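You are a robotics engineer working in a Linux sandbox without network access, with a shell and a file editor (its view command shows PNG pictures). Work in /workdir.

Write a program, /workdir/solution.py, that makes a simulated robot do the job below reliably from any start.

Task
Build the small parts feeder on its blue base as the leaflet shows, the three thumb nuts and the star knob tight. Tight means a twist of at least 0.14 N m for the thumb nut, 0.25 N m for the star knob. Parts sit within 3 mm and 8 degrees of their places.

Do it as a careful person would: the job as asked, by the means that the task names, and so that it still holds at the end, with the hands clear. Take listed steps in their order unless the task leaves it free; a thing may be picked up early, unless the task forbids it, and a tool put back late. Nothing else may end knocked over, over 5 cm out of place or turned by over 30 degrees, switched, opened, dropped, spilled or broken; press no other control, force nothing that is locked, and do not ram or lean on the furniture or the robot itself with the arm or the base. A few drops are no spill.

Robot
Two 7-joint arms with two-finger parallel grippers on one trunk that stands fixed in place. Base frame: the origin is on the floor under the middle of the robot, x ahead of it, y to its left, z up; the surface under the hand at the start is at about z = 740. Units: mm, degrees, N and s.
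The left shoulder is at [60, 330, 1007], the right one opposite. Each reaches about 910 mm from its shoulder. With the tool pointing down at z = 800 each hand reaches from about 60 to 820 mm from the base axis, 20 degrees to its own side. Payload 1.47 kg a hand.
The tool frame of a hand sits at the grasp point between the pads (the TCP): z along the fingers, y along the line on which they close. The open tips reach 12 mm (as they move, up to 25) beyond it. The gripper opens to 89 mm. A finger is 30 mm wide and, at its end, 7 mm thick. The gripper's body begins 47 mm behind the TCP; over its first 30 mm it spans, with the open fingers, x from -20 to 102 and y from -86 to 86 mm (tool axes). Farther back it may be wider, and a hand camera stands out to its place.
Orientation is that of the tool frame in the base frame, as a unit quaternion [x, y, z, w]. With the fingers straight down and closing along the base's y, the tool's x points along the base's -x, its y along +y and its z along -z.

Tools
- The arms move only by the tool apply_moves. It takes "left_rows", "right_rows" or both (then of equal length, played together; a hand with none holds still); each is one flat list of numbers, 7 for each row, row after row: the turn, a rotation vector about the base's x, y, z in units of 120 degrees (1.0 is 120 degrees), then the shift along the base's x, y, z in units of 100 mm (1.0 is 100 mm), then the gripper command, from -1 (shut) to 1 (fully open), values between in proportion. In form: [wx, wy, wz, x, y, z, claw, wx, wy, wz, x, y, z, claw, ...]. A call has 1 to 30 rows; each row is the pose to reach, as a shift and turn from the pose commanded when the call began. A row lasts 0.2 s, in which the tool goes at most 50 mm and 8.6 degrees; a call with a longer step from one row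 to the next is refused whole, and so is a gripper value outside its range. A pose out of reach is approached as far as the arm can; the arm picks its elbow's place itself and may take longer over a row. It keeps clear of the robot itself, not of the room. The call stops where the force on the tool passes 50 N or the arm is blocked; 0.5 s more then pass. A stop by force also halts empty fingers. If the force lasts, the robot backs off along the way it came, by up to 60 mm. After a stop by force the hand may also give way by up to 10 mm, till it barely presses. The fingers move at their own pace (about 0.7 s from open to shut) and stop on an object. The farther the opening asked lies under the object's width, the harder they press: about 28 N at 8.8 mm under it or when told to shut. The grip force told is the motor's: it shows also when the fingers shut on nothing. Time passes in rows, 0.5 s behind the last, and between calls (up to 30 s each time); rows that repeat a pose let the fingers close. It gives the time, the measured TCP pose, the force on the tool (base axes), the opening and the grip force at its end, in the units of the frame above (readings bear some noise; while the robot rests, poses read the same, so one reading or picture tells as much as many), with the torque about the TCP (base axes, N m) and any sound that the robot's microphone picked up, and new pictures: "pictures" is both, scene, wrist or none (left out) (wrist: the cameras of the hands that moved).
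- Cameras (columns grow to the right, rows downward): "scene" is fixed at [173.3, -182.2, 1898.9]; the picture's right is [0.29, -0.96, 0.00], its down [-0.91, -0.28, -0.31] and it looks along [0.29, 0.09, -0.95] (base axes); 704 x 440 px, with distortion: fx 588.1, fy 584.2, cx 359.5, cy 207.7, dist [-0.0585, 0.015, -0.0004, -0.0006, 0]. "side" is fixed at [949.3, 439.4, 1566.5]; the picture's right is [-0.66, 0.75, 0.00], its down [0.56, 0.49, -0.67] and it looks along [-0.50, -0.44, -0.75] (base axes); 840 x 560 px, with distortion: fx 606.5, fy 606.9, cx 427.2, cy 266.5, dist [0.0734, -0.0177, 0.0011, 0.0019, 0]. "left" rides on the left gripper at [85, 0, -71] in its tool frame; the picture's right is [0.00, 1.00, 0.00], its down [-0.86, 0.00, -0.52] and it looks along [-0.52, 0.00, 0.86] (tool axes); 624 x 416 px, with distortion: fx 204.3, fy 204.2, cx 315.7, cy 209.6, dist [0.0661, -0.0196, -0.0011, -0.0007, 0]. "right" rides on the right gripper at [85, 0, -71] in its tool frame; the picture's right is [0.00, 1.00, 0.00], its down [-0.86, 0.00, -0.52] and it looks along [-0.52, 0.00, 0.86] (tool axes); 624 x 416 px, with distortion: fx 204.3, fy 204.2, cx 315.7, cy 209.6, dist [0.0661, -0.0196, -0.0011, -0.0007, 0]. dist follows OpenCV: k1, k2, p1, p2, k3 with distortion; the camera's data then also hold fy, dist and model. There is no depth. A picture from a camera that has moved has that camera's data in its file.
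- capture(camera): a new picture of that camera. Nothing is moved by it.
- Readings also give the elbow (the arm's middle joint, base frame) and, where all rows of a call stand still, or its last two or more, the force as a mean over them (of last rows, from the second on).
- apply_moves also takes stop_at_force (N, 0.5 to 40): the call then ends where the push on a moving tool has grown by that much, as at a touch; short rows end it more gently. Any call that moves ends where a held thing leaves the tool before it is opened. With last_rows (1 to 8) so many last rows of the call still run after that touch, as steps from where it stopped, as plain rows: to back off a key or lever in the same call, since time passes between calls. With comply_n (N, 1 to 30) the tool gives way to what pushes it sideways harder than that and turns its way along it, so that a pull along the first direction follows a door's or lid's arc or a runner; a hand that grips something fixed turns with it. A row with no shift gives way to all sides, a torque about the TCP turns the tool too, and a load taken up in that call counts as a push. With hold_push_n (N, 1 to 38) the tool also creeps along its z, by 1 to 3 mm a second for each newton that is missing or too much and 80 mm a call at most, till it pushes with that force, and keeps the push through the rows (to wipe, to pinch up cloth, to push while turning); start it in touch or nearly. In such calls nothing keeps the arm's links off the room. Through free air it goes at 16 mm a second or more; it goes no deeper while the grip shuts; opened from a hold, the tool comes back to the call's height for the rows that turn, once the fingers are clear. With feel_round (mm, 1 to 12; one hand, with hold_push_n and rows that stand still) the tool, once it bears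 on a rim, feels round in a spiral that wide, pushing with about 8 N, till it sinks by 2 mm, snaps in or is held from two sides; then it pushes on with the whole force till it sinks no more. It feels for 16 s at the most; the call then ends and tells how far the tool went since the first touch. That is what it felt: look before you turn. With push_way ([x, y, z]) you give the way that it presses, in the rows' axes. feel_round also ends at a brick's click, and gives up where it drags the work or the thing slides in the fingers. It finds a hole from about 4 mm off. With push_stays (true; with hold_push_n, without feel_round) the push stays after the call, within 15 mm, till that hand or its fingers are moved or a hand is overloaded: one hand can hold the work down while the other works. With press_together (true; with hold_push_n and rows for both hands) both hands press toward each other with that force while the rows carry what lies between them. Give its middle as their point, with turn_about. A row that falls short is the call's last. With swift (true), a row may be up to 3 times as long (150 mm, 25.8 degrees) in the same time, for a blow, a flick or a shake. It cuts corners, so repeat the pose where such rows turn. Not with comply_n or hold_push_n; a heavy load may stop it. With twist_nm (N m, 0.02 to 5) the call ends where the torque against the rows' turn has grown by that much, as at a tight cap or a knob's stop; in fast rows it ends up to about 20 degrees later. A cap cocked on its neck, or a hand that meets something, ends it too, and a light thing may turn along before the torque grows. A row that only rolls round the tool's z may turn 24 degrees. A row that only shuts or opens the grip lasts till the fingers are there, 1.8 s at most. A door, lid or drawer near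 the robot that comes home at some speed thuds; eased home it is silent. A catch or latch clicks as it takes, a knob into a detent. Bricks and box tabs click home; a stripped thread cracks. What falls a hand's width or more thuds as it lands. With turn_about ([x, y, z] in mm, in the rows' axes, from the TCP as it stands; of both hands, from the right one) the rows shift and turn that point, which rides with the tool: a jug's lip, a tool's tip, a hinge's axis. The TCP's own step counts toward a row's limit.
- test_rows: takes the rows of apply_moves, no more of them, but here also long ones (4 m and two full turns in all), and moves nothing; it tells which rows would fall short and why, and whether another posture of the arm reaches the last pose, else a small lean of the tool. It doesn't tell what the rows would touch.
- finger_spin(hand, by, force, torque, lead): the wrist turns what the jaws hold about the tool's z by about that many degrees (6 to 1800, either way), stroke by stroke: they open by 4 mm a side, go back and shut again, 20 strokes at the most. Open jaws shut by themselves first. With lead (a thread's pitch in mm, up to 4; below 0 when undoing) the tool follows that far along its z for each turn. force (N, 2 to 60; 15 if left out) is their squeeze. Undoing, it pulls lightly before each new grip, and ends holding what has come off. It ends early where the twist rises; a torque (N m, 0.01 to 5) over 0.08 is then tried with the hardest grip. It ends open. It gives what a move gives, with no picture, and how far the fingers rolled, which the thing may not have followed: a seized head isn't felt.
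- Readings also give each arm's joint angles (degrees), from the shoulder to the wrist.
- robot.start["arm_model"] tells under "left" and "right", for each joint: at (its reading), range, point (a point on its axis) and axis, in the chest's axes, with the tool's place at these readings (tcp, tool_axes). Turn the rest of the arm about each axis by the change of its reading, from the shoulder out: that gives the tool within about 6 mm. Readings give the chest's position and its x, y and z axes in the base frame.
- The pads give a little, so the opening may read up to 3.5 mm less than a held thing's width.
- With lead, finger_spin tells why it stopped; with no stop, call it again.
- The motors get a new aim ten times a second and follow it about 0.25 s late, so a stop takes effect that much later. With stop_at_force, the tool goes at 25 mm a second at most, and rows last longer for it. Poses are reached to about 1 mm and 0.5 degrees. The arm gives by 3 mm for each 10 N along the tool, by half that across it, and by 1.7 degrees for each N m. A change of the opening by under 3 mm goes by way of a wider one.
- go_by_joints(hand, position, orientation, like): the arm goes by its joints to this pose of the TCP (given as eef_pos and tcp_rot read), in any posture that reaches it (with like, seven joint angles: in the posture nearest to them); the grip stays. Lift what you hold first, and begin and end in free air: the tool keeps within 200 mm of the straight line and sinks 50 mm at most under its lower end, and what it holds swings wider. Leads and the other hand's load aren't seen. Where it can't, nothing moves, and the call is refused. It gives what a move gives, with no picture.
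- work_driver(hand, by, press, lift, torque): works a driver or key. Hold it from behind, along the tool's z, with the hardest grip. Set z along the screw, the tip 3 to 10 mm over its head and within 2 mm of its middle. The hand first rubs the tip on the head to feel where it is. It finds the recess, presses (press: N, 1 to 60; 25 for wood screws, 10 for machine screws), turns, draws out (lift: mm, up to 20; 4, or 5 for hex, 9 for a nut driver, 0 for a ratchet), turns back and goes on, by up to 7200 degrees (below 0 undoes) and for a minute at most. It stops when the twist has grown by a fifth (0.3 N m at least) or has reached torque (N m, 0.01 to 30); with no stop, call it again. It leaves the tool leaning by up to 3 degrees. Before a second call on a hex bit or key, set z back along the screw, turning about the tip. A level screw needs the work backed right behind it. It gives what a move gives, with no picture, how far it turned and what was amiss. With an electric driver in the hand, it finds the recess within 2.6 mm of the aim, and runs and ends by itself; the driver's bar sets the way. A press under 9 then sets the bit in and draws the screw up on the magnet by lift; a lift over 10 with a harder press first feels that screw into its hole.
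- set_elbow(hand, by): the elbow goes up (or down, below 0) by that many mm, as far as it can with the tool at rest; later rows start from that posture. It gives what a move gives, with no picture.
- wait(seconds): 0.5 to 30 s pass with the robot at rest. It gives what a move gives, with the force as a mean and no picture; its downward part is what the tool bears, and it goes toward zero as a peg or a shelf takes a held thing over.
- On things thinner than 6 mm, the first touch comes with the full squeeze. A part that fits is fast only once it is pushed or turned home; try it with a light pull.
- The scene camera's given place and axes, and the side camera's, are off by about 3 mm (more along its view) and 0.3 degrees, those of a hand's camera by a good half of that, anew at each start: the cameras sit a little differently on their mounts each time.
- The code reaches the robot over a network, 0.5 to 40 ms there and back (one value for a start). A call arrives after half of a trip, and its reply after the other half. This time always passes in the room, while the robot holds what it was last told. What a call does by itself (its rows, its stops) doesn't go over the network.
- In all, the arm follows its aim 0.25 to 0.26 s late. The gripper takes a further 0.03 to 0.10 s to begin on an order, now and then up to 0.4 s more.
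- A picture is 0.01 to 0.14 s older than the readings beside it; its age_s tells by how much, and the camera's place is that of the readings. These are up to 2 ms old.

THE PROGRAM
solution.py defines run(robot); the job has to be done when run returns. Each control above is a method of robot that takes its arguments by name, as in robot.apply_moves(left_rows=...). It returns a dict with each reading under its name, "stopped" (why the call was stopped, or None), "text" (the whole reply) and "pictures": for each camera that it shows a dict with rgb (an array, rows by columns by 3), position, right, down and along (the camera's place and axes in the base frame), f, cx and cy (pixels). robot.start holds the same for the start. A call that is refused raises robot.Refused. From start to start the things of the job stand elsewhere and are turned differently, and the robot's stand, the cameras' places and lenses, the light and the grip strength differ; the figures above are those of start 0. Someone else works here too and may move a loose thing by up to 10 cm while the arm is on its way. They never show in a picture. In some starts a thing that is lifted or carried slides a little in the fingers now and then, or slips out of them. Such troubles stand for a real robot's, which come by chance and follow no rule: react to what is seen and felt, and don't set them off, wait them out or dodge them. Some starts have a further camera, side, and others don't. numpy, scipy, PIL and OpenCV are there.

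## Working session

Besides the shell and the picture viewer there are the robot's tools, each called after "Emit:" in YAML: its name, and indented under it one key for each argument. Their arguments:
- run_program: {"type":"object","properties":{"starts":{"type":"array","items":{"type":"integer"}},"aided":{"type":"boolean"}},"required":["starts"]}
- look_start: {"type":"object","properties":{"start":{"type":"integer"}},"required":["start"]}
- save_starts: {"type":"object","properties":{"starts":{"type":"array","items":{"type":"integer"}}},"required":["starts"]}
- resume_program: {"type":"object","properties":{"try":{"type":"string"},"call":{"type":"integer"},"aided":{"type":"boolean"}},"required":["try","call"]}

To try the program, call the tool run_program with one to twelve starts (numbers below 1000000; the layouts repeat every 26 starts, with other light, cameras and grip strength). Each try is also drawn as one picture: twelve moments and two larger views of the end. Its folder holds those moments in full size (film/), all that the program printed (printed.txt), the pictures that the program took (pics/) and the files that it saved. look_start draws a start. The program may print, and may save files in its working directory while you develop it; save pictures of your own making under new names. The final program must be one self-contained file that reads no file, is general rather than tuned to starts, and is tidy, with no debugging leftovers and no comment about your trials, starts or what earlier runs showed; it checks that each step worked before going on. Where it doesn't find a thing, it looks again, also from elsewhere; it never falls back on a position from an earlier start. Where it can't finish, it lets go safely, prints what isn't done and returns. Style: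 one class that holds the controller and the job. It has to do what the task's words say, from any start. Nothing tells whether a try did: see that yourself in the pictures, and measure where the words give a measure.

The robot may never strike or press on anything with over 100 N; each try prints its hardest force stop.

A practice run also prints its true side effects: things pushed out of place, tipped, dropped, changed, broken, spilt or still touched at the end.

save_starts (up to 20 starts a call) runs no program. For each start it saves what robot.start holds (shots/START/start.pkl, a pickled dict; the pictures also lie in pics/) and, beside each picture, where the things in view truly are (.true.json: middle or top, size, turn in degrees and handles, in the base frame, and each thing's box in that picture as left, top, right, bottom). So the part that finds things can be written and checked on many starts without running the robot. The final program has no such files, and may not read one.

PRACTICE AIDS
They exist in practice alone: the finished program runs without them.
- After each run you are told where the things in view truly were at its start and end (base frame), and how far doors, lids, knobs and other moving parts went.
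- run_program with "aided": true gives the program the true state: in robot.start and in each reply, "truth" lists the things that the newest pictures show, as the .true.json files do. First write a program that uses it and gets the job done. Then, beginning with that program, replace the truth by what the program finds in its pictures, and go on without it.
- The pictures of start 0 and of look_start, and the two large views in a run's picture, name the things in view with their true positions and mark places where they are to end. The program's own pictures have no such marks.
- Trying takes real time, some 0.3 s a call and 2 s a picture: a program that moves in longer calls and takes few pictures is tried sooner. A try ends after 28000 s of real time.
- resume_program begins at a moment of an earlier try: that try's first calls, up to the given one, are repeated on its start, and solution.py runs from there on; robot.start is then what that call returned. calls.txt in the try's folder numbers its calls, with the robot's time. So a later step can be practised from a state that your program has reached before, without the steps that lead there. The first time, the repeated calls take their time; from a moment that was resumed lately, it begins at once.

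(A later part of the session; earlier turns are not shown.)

```bash
cd /workdir && cat src/a_geometry.py src/b_arm.py
```

```text
"""Builds the small parts feeder with two arms.

Every part is a small solid model whose pose is found by matching its edges and colours in
several pictures. Grasps and paths are checked against those models, parts that lie wrongly
are stood up on a free spot first, and every step is looked at before the next one begins.
Units are mm, degrees and N; poses are 4 x 4 matrices in the base frame.
"""
import functools
import itertools
from types import SimpleNamespace as Record

import cv2
import numpy as np
from numpy.linalg import inv as inverse
from scipy.spatial import cKDTree
from scipy.spatial.transform import Rotation

# ---------------------------------------------------------------- poses and solids


def turn(axis, degrees):
    """Rotation matrices about x, y or z (0, 1, 2) for one angle or many."""
    angle = np.radians(degrees)
    i, j = (axis + 1) % 3, (axis + 2) % 3
    matrix = np.zeros(np.shape(angle) + (3, 3))
    matrix[..., axis, axis] = 1
    matrix[..., i, i] = matrix[..., j, j] = np.cos(angle)
    matrix[..., j, i] = np.sin(angle)
    matrix[..., i, j] = -np.sin(angle)
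    return matrix


def frame(rotation, position):
    result = np.eye(4)
    result[:3, :3], result[:3, 3] = rotation, position
    return result


def pose(x=0, y=0, z=0, yaw=0, pitch=0, roll=0):
    return frame(turn(2, yaw) @ turn(1, pitch) @ turn(0, roll), (x, y, z))


def apply(a, points):
    return np.asarray(points, float) @ a[:3, :3].T + a[:3, 3]


def shifted(a, shift):
    return frame(a[:3, :3], a[:3, 3] + shift)


def raised(a, height):
    return shifted(a, (0, 0, height))


def twist(vector):
    """The pose given by a shift (mm) and a rotation vector (degrees)."""
    return frame(cv2.Rodrigues(np.radians(np.asarray(vector[3:], float)))[0], vector[:3])


def difference(a, b):
    """The shift and the rotation vector, in base axes, that take pose b to pose a."""
    spin = Rotation.from_matrix(a[:3, :3] @ b[:3, :3].T).as_rotvec(degrees=True)
    return np.r_[a[:3, 3] - b[:3, 3], spin]


def dot(a, b):
    return np.einsum("...i,...i", a, b)


def norm(vectors):
    return np.sqrt(dot(vectors, vectors))


def unit(vectors):
    return vectors / (norm(vectors)[..., None] + 1e-12)


def wrap(degrees):
    return (degrees + 180) % 360 - 180


def bearing(vector):
    return np.degrees(np.arctan2(vector[1], vector[0]))


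def angle_between(a, b):
    return np.degrees(np.arccos(np.clip(dot(unit(a), unit(b)), -1, 1)))


def lean(a):
    """How far the pose's z is from pointing up."""
    return np.degrees(np.arccos(np.clip(a[2, 2], -1, 1)))


def swing(a, b):
    """The shortest rotation that takes direction a to direction b."""
    return Rotation.align_vectors([b], [a])[0].as_matrix()


def solid(kind, size, material, place, drawn):
    return Record(kind=kind, size=np.array(size, float), material=material, place=place, back=inverse(place),
                  reach=norm(size if kind == "box" else size[1:3]) + 1, drawn=drawn)


def moved(solids, place):
    return [solid(s.kind, s.size, s.material, place @ s.place, s.drawn) for s in solids]


def box(x, y, z, material, place=pose(), drawn=True):
    """A box with the given spans; a single number stands for a span about zero."""
    spans = np.array([(-s, s) if np.isscalar(s) else sorted(s) for s in (x, y, z)], float)
    return solid("box", np.diff(spans)[:, 0] / 2, material, place @ pose(*spans.mean(1)), drawn)


def ring(inner, outer, z, material, place=pose(), top=None, drawn=True):
    """A tube about z, or a cone if its outer radius at the top differs."""
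    size = (inner, outer, (z[1] - z[0]) / 2, top or outer)
    return solid("ring", size, material, place @ pose(z=np.mean(z)), drawn)


def rectangle(x, y, z, place=pose()):
    return apply(place, [(-x, -y, z), (x, -y, z), (x, y, z), (-x, y, z), (-x, -y, z)])


def polygon(radius, z, corners=0, place=pose()):
    """A closed line round z: a regular polygon, or a circle if no corner count is given."""
    angle = np.linspace(0, 2 * np.pi, (corners or int(12 + radius)) + 1)
    return apply(place, np.c_[radius * np.sin(angle), radius * np.cos(angle), z + 0 * angle])


def distance(solids, points):
    """Signed distance from each point to the nearest of the solids."""
    nearest, points = np.full(len(points), np.inf), np.transpose(points)
    for s in solids:
        p = s.back[:3, :3] @ points + s.back[:3, 3:]
        if s.kind == "box":
            over = np.abs(p) - s.size[:, None]
        else:
            inner, outer, half, top = s.size
            r = np.sqrt(p[0] ** 2 + p[1] ** 2)
            wall = r - outer - (top - outer) * np.clip(p[2] / half / 2 + 0.5, 0, 1)
            over = np.array([np.maximum(wall, inner - r) if inner else wall, np.abs(p[2]) - half])
        nearest = np.minimum(nearest, np.sqrt((np.maximum(over, 0) ** 2).sum(0)) + np.minimum(over.max(0), 0))
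    return nearest


def near_line(solids, points, eye):
    """Those of the solids that come close to the lines from the points to an eye."""
    if len(solids) == 0 or len(points) == 0:
        return []
    middle = points.mean(0)
    centres = np.array([s.place[:3, 3] for s in solids]) - middle
    share = np.clip(centres @ (eye - middle) / norm(eye - middle) ** 2, 0, 1)
    room = norm(centres - np.outer(share, eye - middle)) - (1 - 0.8 * share) * norm(points - middle).max()
    return [s for s, left in zip(solids, room) if left < s.reach]


def hidden(solids, points, eye, shrink=0.25):
    """Which points the solids hide from the eye."""
    result, rays = np.zeros(len(points), bool), (points - eye).T + 1e-7
    for s in near_line(solids, points, eye):
        start, way = apply(s.back, eye)[:, None], s.back[:3, :3] @ rays
        if s.kind == "box":
            middle, half = -start / way, (s.size[:, None] - shrink) / np.abs(way)
            result |= np.maximum((middle - half).max(0), 0) < np.minimum((middle + half).min(0), 1)
        else:
            inner, outer, half, top = s.size
            middle, half = -start[2] / way[2], (half - shrink) / np.abs(way[2])
            enter, leave = np.maximum(middle - half, 0), np.minimum(middle + half, 1)
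            a, b, c = way[0] ** 2 + way[1] ** 2, start[:2, 0] @ way[:2], (start[:2] ** 2).sum()
            near, first, last = ((a * t + 2 * b) * t + c for t in (np.minimum(np.maximum(-b / a, enter), leave), enter, leave))
            result |= ((enter < leave) & (near < (min(outer, top) - shrink) ** 2)
                       & (np.maximum(first, last) > (inner + shrink) ** 2 * (inner > 0)))
    return result


def outline(s):
    """The edges of a solid as lines of points."""
    if s.kind == "ring":
        inner, outer, half, top = s.size
        circles = [(outer, -half), (top, half)] + [(inner, -half), (inner, half)] * int(inner > 0)
        return [polygon(r, z, place=s.place) for r, z in circles]
    x, y, z = s.size
    uprights = [apply(s.place, [(i, j, -z), (i, j, z)]) for i in (-x, x) for j in (-y, y)]
    return [rectangle(x, y, -z, s.place), rectangle(x, y, z, s.place)] + uprights


def middles(low, high, step):
    """Evenly spread values between two bounds, about a step apart, and their true spacing."""
    count = max(1, round((high - low) / step))
    return low + (np.arange(count) + 0.5) * (high - low) / count, (high - low) / count


def skin(s, step):
    """Rows of point, outward normal and area that cover a solid's surface."""
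    rows = []
    if s.kind == "box":
        for k, side in itertools.product(range(3), (-1, 1)):
            i, j = (k + 1) % 3, (k + 2) % 3
            (us, du), (vs, dv) = (middles(-s.size[n], s.size[n], step) for n in (i, j))
            face = np.zeros((len(us) * len(vs), 7))
            face[:, [i, j]] = list(itertools.product(us, vs))
            face[:, k], face[:, 3 + k], face[:, 6] = side * s.size[k], side, du * dv
            rows.append(face)
    else:
        inner, outer, half, top = s.size
        profile = np.array([(inner, -half), (outer, -half), (top, half), (inner, half), (inner, -half)])
        for a, b in zip(profile[:4 if inner else 3], profile[1:]):
            along = unit(b - a)
            lengths, width = middles(0, norm(b - a), step)
            for r, z in a + lengths[:, None] * along:
                angle, arc = middles(0, 2 * np.pi, min(step / r, 1))
                c, n, one = np.cos(angle), np.sin(angle), np.ones(len(angle))
                rows.append(np.c_[r * c, r * n, z * one, along[1] * c, along[1] * n,
                                  -along[0] * one, r * arc * width * one])
    rows = np.vstack(rows)
    return np.c_[apply(s.place, rows[:, :3]), rows[:, 3:6] @ s.place[:3, :3].T, rows[:, 6]]


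def edge_rows(line, step, normal=(0, 0, 0), sideways=(0, 0, 0)):
    """Rows of point, direction and length along a line, and two vectors that tell when it is a silhouette."""
    rows = []
    for a, b in zip(line[:-1], line[1:]):
        lengths, length = middles(0, norm(b - a), step)
        rows += [(*(a + unit(b - a) * t), *unit(b - a), length, *normal, *sideways) for t in lengths]
    return rows


def flank_rows(s, step):
    """Edge rows for the lines along a ring's outer wall, any of which may become its silhouette."""
    _, outer, half, top = s.size
    rows, count = [], int(12 + outer)
    for yaw in np.arange(count) * 360 / count:
        place = s.place @ pose(yaw=yaw)
        normal = place[:3, :3] @ (1, 0, (outer - top) / (2 * half))
        rows += edge_rows(apply(place, [(outer, 0, -half), (top, 0, half)]), step, normal,
                          place[:3, 1] * np.tan(np.pi / count))
    return rows


def shape(solids, lines=(), step=2.5, period=360, mark=None, holes=(), rests=(0,)):
    """A model: its solids, points on its edges and on its surface, the angle about z after which it looks
    the same (None for fixtures, which face the robot), the material by which it is spotted, the poses and
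    radii of its dark holes, and the pitches at which it may rest on a level surface."""
    drawn = [s for s in solids if s.drawn]
    edges = [row for line in [*lines, *(line for s in drawn for line in outline(s))] for row in edge_rows(line, step)]
    edges = np.array(edges + [row for s in drawn if s.kind == "ring" for row in flank_rows(s, step)])
    edges = edges[distance(solids, edges[:, :3]) > -0.3]
    skins = [skin(s, step * 1.3) for s in solids]
    material = np.concatenate([[MATERIALS.index(s.material)] * len(rows) for s, rows in zip(solids, skins)])
    surface = np.c_[np.vstack(skins), material]
    surface = surface[distance(solids, surface[:, :3] + 0.3 * surface[:, 3:6]) > 0]
    corners = np.vstack([line for s in solids for line in outline(s)])
    centre = (corners.min(0) + corners.max(0)) / 2
    cloud = np.vstack([surface[:, :3], edges[norm(edges[:, 7:10]) == 0, :3], corners])
    return Record(solids=solids, edges=edges, surface=surface, cloud=cloud, corners=corners, centre=centre,
                  radius=norm(corners - centre).max(), period=period, mark=mark, holes=holes, rests=rests, aspects=None)


def unhidden(model, rows, eye, blockers, place):
    """The rows of a model whose points an eye (in the model's frame) sees past the model and the blockers."""
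    rows = rows[~hidden(model.solids, rows[:, :3], eye)]
    return rows[~hidden(blockers, apply(place, rows[:, :3]), apply(place, eye))]


def seen_edges(model, eye, blockers=(), place=pose()):
    edges, way = model.edges, eye - model.edges[:, :3]
    return unhidden(model, edges[np.abs(dot(way, edges[:, 7:10])) <= np.abs(dot(way, edges[:, 10:]))], eye, blockers, place)


def seen_surface(model, eye, blockers=(), place=pose()):
    surface = model.surface
    return unhidden(model, surface[dot(eye - surface[:, :3], surface[:, 3:6]) > 0], eye, blockers, place)


# ---------------------------------------------------------------- the parts

# Each material's mean colour features, the lower triangle of their spread, and its share of a picture.
COLOURS = {
    "teal": (-0.55, -0.78, 0.29, 0.26, 0.16, 0.18, -0.02, -0.023, 0.025, 5),
    "yellow": (-0.17, 0.12, -0.75, 0.24, 0.04, 0.05, 0, -0.17, 0.15, 0.5),
    "black": (-1.25, -0.5, 0.16, 0.36, 0.12, 0.11, -0.01, -0.045, 0.04, 2),
    "copper": (-0.88, 0.43, -0.56, 0.2, 0, 0.1, 0.05, -0.16, 0.07, 0.5),
    "steel": (-0.13, -0.2, 0.16, 0.34, 0.125, 0.065, -0.012, -0.032, 0.027, 4),
    "olive": (-0.4, -0.16, -0.34, 0.29, 0.1, 0.04, -0.01, -0.013, 0.06, 0.5),
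    "brass": (-0.22, 0.09, -0.31, 0.25, 0.02, 0.055, 0.035, -0.06, 0.055, 0.5),
    "pale": (-0.12, -0.125, 0.105, 0.22, 0.06, 0.032, 0, -0.011, 0.016, 12),
    "white": (0.28, -0.04, 0.11, 0.15, 0.015, 0.018, 0, -0.005, 0.016, 1),
    "paper": (0.15, -0.045, 0.105, 0.2, 0.04, 0.02, 0, -0.005, 0.017, 3),
    "green": (-0.46, -1.0, -0.27, 0.26, 0.08, 0.28, 0.02, 0.07, 0.045, 0.5),
    "blue": (-0.6, -0.88, 0.53, 0.27, 0.05, 0.28, 0, -0.08, 0.045, 0.5),
    "table": (-0.06, -0.025, 0, 0.22, 0.06, 0.022, 0, -0.003, 0.016, 40),
}
MATERIALS = list(COLOURS)
DOWN = pose(pitch=180)
THIRDS = [pose(yaw=a) for a in (0, 120, 240)]
POCKETS = [third @ pose(y=54) for third in THIRDS]
STUD = pose(x=7.2)
LUGS = {name: pose(yaw=a) @ pose(x=95) for name, a in (("light gate", 305), ("air jet", 235), ("track wiper", 180))}
LEAVES = pose(x=-1.5, z=34.6, pitch=20.5)
OUTLET = pose(yaw=10.5)
SHAPES = {
    "feeder base": shape(
        [ring(0, 86, (8, 22.9), "teal"), ring(0, 77.8, (22.9, 33.5), "teal"),
         box(19.6, (-92.7, -85), (8.5, 21.5), "yellow"), ring(0, 70, (0, 8), "black", drawn=False)],
        [rectangle(23.2, 19.3, 33.5)] + [rectangle(17.1, 12.1, 33.5, p) for p in POCKETS], step=5),
    "magnet coil": shape(
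        [box(21.7, 17.7, (0, 12.3), "black"), box(17.2, 13.2, (12.3, 52), "copper"),
         box(19, 16, (52, 53.4), "black"), box(13, 10, (53.4, 65.7), "black")], step=3.5, period=180, mark="copper"),
    "spring pack": shape(
        [box(15.9, 10.9, (0, 16), "steel"), box(9.8, 10.9, (56.2, 70), "steel", STUD),
         ring(0, 2.9, (70, 88.8), "steel", STUD), box((2, 3.6), 10.1, 25, "olive", LEAVES),
         box((-3.6, -2), 10.1, 25, "olive", LEAVES)], step=3.5, mark="olive"),
    "drive plate": shape(
        [ring(0, 71.6, (0, 7), "steel"), ring(0, 21, (7, 34.1), "steel"),
         ring(0, 12, (34.1, 38.3), "steel", drawn=False), ring(0, 4.9, (38.3, 74.5), "steel")],
        [polygon(14, 38.3, 6)] + [polygon(3.4, 7, place=p @ STUD) for p in POCKETS], step=5, period=120,
        holes=[(raised(p @ STUD, 7), 3.4) for p in POCKETS]),
    "thumb nut": shape(
        [ring(3, 9.55, (3.9, 14.8), "brass"), ring(3, 5.6, (0, 3.9), "brass")], step=1.8, period=0, mark="brass",
        holes=[(pose(z=14.8), 3), (DOWN, 3)], rests=(0, 43, 90, 180)),
    "drive cover": shape([ring(79.2, 82, (0, 87.8), "pale")], step=6, period=0),
    "feeder bowl": shape(
        [ring(77.8, 81, (0, 44.1), "steel", drawn=False), ring(13.5, 77.8, (0, 4.2), "steel", drawn=False),
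         box((79, 113), 8.3, (34.5, 43.5), "steel", OUTLET)]
        + [box((-15, 10), 9, (21, 23.7), "steel", lug) for lug in LUGS.values()]
        + [box(4, 4, (23.7, 36.2), "steel", lug) for lug in LUGS.values()]
        + [box(2.5, 2.5, (36.2, 40), "steel", lug, drawn=False) for lug in LUGS.values()]
        + [box((66, 78), 14, (0, 4 + a / 11.3), "steel", pose(yaw=a), drawn=False) for a in range(40, 380, 20)],
        [polygon(77.8, 44.1), polygon(81, 44.1), polygon(81, 0), polygon(14.4, 4.2, 6)]
        + [rectangle(2.5, 2.5, 40, lug) for lug in LUGS.values()], step=5),
    "centre cone": shape(
        [ring(0, 27.1, (0, 9.3), "white"), ring(5.3, 27.1, (9.3, 18), "white", top=14.6)], step=3, period=0, mark="white",
        rests=(0, 90, 145, 180)),
    "clamp washer": shape([ring(5.7, 13.9, (0, 3), "steel")], step=2, period=0),
    "star knob": shape(
        [ring(0, 9.6, (0, 17.3), "black"), ring(0, 15.5, (17.3, 29.3), "black", drawn=False)]
        + [ring(0, 6.8, (17.3, 29.3), "black", pose(yaw=a) @ pose(x=14)) for a in range(0, 360, 60)], period=60, mark="black"),
    "track wiper": shape(
        [box(9, 9, (0, 34), "green"), box((9, 27), 7, (26.3, 29), "steel"),
         box((25.4, 27), 7, (10, 26.3), "steel")], [rectangle(5.2, 5.2, 0)], mark="green"),
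    "air jet": shape(
        [box(9, 9, (0, 34), "blue"), ring(0, 1.5, (0, 14.5), "copper", pose(9, 0, 28.1, pitch=90)),
         ring(0, 1.5, (0, 8.5), "copper", pose(23, -0.4, 28.1, yaw=-75, pitch=137))], [rectangle(5.2, 5.2, 0)], mark="blue"),
    "light gate": shape(
        [box(9, 9, (0, 34), "yellow"), box((9, 34.2), 4.4, (26.2, 33), "yellow"),
         box((30.6, 34.2), 4.4, (15.3, 26.2), "yellow")], [rectangle(5.2, 5.2, 0)], mark="yellow"),
    "holders": shape(
        [box(40, (-40, 390), (0, 8), "pale"), box((74, 296.5), (-30, 45), (0, 8), "pale"),
         ring(0, 8, (8, 16), "pale", drawn=False), ring(0, 4.5, (16, 20), "pale", drawn=False)]
        + [box(x, y, (8, 13.5), "pale", pose(y=middle), drawn=False) for middle in (228, 290.5, 353)
           for x, y in (((-16.5, -12.5), 21.5), ((12.5, 16.5), 21.5), (12.5, (-21.5, -17.5)), (12.5, (17.5, 21.5)))]
        + [ring(0, 2.4, (8, 13), "pale", pose(y=y), drawn=False) for y in (56, 108, 160)]
        + [box(3.6, 3.6, (8, 15), "pale", pose(x=x), drawn=False) for x in (114, 184, 254)],
        step=6, period=None),
    "leaflet": shape(
        [box((0, 2), 211, (0, 301), "paper", pose(z=6, pitch=30)), box((3, 170), 211, (0, 5), "paper", drawn=False)],
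        step=12, period=None),
}


# ---------------------------------------------------------------- the arms

TABLE = 740
FLOOR = TABLE + 92
HANDS = ("left", "right")
SIDE = {"left": -1, "right": 1}
OTHER = {"left": "right", "right": "left"}
SHOULDER = {hand: np.array([60, -330 * side, 1007]) for hand, side in SIDE.items()}
TRUNK = np.array([(0, y, 1007, 110) for y in (-130, 0, 130)] + [(0, 0, z, 80) for z in range(700, 1400, 70)]
                 + [(*SHOULDER[hand][:2], z, 60) for hand in HANDS for z in range(760, 1000, 40)])
LIMITS = np.array([(-175, 175), (-116, 118), (-175, 175), (-3, 181), (-175, 175), (-95, 178), (-175, 175)])
UPPER_ARM, FOREARM, WRIST = np.array([(52.5, 0, 293), (-77.5, 0, 342.5), (-76, 0, 246.8)])
HAND_CAMERA = pose(85.1, 0, -70.5, pitch=-31.14) @ pose(yaw=90)
OPEN = 89
PAD = 16
BACK_OFF = 18
PARK = {hand: pose(250, -520 * side, 1050, yaw=180 - 45 * side) @ DOWN for hand, side in SIDE.items()}


def tip_depth(opening):
    """How far the fingertips reach beyond the TCP."""
    return np.sqrt(55 ** 2 - (opening / 2 - 8.7) ** 2) - 29.7


@functools.lru_cache
def gripper(opening):
    """The boxes of the hand in its tool frame: pairs for the fingers, then the body, the wrist, the camera and a plug."""
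    tip, half = tip_depth(opening), opening / 2
    parts = [(PAD, (half, half + 7), (tip - 42, tip)), (8, (half, half + 12), (tip - 42, tip - 16)),
             (14, (half, half + 33), (tip - 68, tip - 42)), (22, (0, 58 + 0.31 * opening), (-90, -47))]
    return ([box(x, side * np.array(y), z, "black") for x, y, z in parts for side in (-1, 1)]
            + [box(28, 55, (-110, -75), "white"), box(38, 53, (-160, -110), "white"),
               box(44, 44, (-290, -160), "white"), box((68, 104), 22, (-105, -57), "black"),
               box((30, 88), 15, (-138, -92), "black"), box((-56, -20), 20, (-126, -79), "black")])


HAND_CORNERS = np.vstack([line for s in gripper(45)[4:] for line in outline(s)])


def finger_room(opening, points):
    """The least distance of the hand from points in its tool frame, up to 10 mm."""
    x, y, z = np.abs(points[:, 0]), np.abs(points[:, 1]), points[:, 2]
    points = points[(y < opening / 2 + 20) & (x < 26) & (z < 35) | (y < 95) & (x < 114) & (z < -10) & ((x < 32) | (z < -47))]
    centres, halves = (np.array(part)[..., None] for part in zip(*((s.place[:3, 3], s.size) for s in gripper(opening))))
    over = np.abs(points.T - centres) - halves
    return (np.sqrt((np.maximum(over, 0) ** 2).sum(1)) + np.minimum(over.max(1), 0)).min(initial=10)


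def lowest_corner(tool):
    """The height of the hand's lowest point behind the fingers."""
    return (HAND_CORNERS @ tool[2, :3]).min() + tool[2, 3]


def lowest_tip(tool, width):
    """The height of the fingers' lowest point as they close on a width."""
    return tool[2, 3] + tool[2, 2] * tip_depth(width) - PAD * abs(tool[2, 0]) - (width / 2 + 12) * abs(tool[2, 1])


def skeleton(hand, joints):
    """The bends of the arm from the shoulder to the flange, and the pose of the tool."""
    q = np.asarray(joints) * ([SIDE[hand], 1] * 4)[:7]
    upper = turn(2, q[0]) @ turn(1, q[1]) @ turn(2, q[2])
    fore = upper @ turn(1, q[3])
    last = fore @ turn(2, q[4]) @ turn(1, q[5])
    links = [SHOULDER[hand], upper @ UPPER_ARM, fore @ FOREARM, last @ (WRIST * (1, 0, 0)), last @ (0, 0, 97)]
    bends = np.cumsum(links, 0)
    return bends, frame(last @ turn(2, q[6] + 180), bends[2] + last @ WRIST)


def postures(hand, tool):
    """Joint angles that give a tool pose: up to four for each angle of the last joint."""
    def angle(y, x):
        return np.degrees(np.arctan2(y, x))

    side = SIDE[hand]
    roll = np.tile(np.arange(-171.0, 172, 3), 2)
    branch = np.repeat([1, -1], len(roll) // 2)
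    last = tool[:3, :3] @ turn(2, -180 - side * roll)
    reach = tool[:3, 3] - last @ WRIST - SHOULDER[hand]
    way, axis = unit(reach), last[:, :, 1]
    along = (axis * way).sum(1)
    across = axis - way * along[:, None]
    upper, fore = norm(UPPER_ARM), norm(FOREARM)
    with np.errstate(invalid="ignore", divide="ignore"):
        bend = 22.91 + np.degrees(np.arccos((norm(reach) ** 2 - upper ** 2 - fore ** 2) / (2 * upper * fore)))
        span = UPPER_ARM + turn(1, bend) @ FOREARM
        slope = angle(span[:, 0], span[:, 2])
        cosine = -along / norm(across) / np.tan(np.radians(bend - slope))
        plane = unit(across) * cosine[:, None] + np.cross(way, unit(across)) * (branch * np.sqrt(1 - cosine ** 2))[:, None]
    a = np.stack([plane, np.cross(way, plane), way], 2) @ turn(1, -slope)
    b = (a @ turn(1, bend)).transpose(0, 2, 1) @ last
    q = np.c_[side * angle(a[:, 1, 2], a[:, 0, 2]), angle(norm(a[:, :2, 2]), a[:, 2, 2]),
              side * angle(a[:, 2, 1], -a[:, 2, 0]), bend, side * angle(-b[:, 0, 1], b[:, 1, 1]),
              angle(-b[:, 2, 0], b[:, 2, 2]), roll]
    q = np.vstack([q, wrap(q * (1, -1, 1, 1, 1, 1, 1) + (180, 0, 180, 0, 0, 0, 0))])
    return q[((q > LIMITS[:, 0] + 3) & (q < LIMITS[:, 1] - 3)).all(1)]


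def strain(joints):
    """How awkward postures are: elbow off the top, joints near their stops, a stretched or crossed arm."""
    q = np.asarray(joints).T
    room = np.minimum(joints - LIMITS[:, 0], LIMITS[:, 1] - joints)
    return ((q[2] / 50) ** 2 + (q[4] / 120) ** 2 + (np.maximum(25 - room, 0) ** 2).sum(-1) / 100
            + (np.maximum(25 - np.abs(q[5]), 0) / 12) ** 2 + (np.maximum(55 - q[3], 0) / 12) ** 2
            + (np.maximum(q[0] - 62, 0) / 6) ** 2 + (np.maximum(-q[0] - 80, 0) / 15) ** 2
            + (np.maximum(q[3] - 150, 0) / 10) ** 2 + (np.maximum(np.abs(q[4]) - 95, 0) / 15) ** 2)


def posture(hand, tool, like=None):
    """The most comfortable joint angles for a tool pose, near to others if given; None if it is out of reach."""
    found = postures(hand, tool)
    found = found[strain(found) < 8]
    costs = strain(found) + (0 if like is None else norm(found - like) / 15)
    return found[costs.argmin()] if len(found) else None


def arm_balls(bends):
    """Rows of centre and radius that cover the links of an arm."""
    return np.array([(*centre, radius) for a, b, radius in zip(bends, bends[1:], (90, 80, 58, 50))
                     for centre in np.linspace(a, b, int(norm(b - a) / 50) + 2)])


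@functools.cache
def body_balls(hand):
    """Rows of centre and radius that cover the trunk and the parked arm while a hand works."""
    other = OTHER[hand]
    return np.vstack([TRUNK, arm_balls(skeleton(other, posture(other, PARK[other]))[0])])


def hand_balls(opening):
    """Rows of centre and radius that cover the hand, in its tool frame."""
    tip, half = tip_depth(opening), opening / 2
    pairs = [(-8, half + 4, tip - 9, 13), (8, half + 4, tip - 9, 13), (0, half + 6, tip - 30, 20),
             (0, half + 17, tip - 55, 25), (0, half / 2 + 35, -70, 32), (0, 22, -80, 38), (0, 18, -130, 48)]
    return np.array([(x, side * y, z, r) for x, y, z, r in pairs for side in (-1, 1)]
                    + [(86, 0, -80, 33), (58, 0, -115, 30), (-38, 0, -103, 32)])


def least_gap(balls, others):
    return (norm(balls[:, None, :3] - others[:, :3]) - balls[:, 3:] - others[:, 3]).min()


def between(a, b, share):
    """The pose a share of the way from a to b, along a straight line and the shortest turn."""
    step = difference(b, a) * share
    return frame(twist(step)[:3, :3] @ a[:3, :3], a[:3, 3] + step[:3])
```

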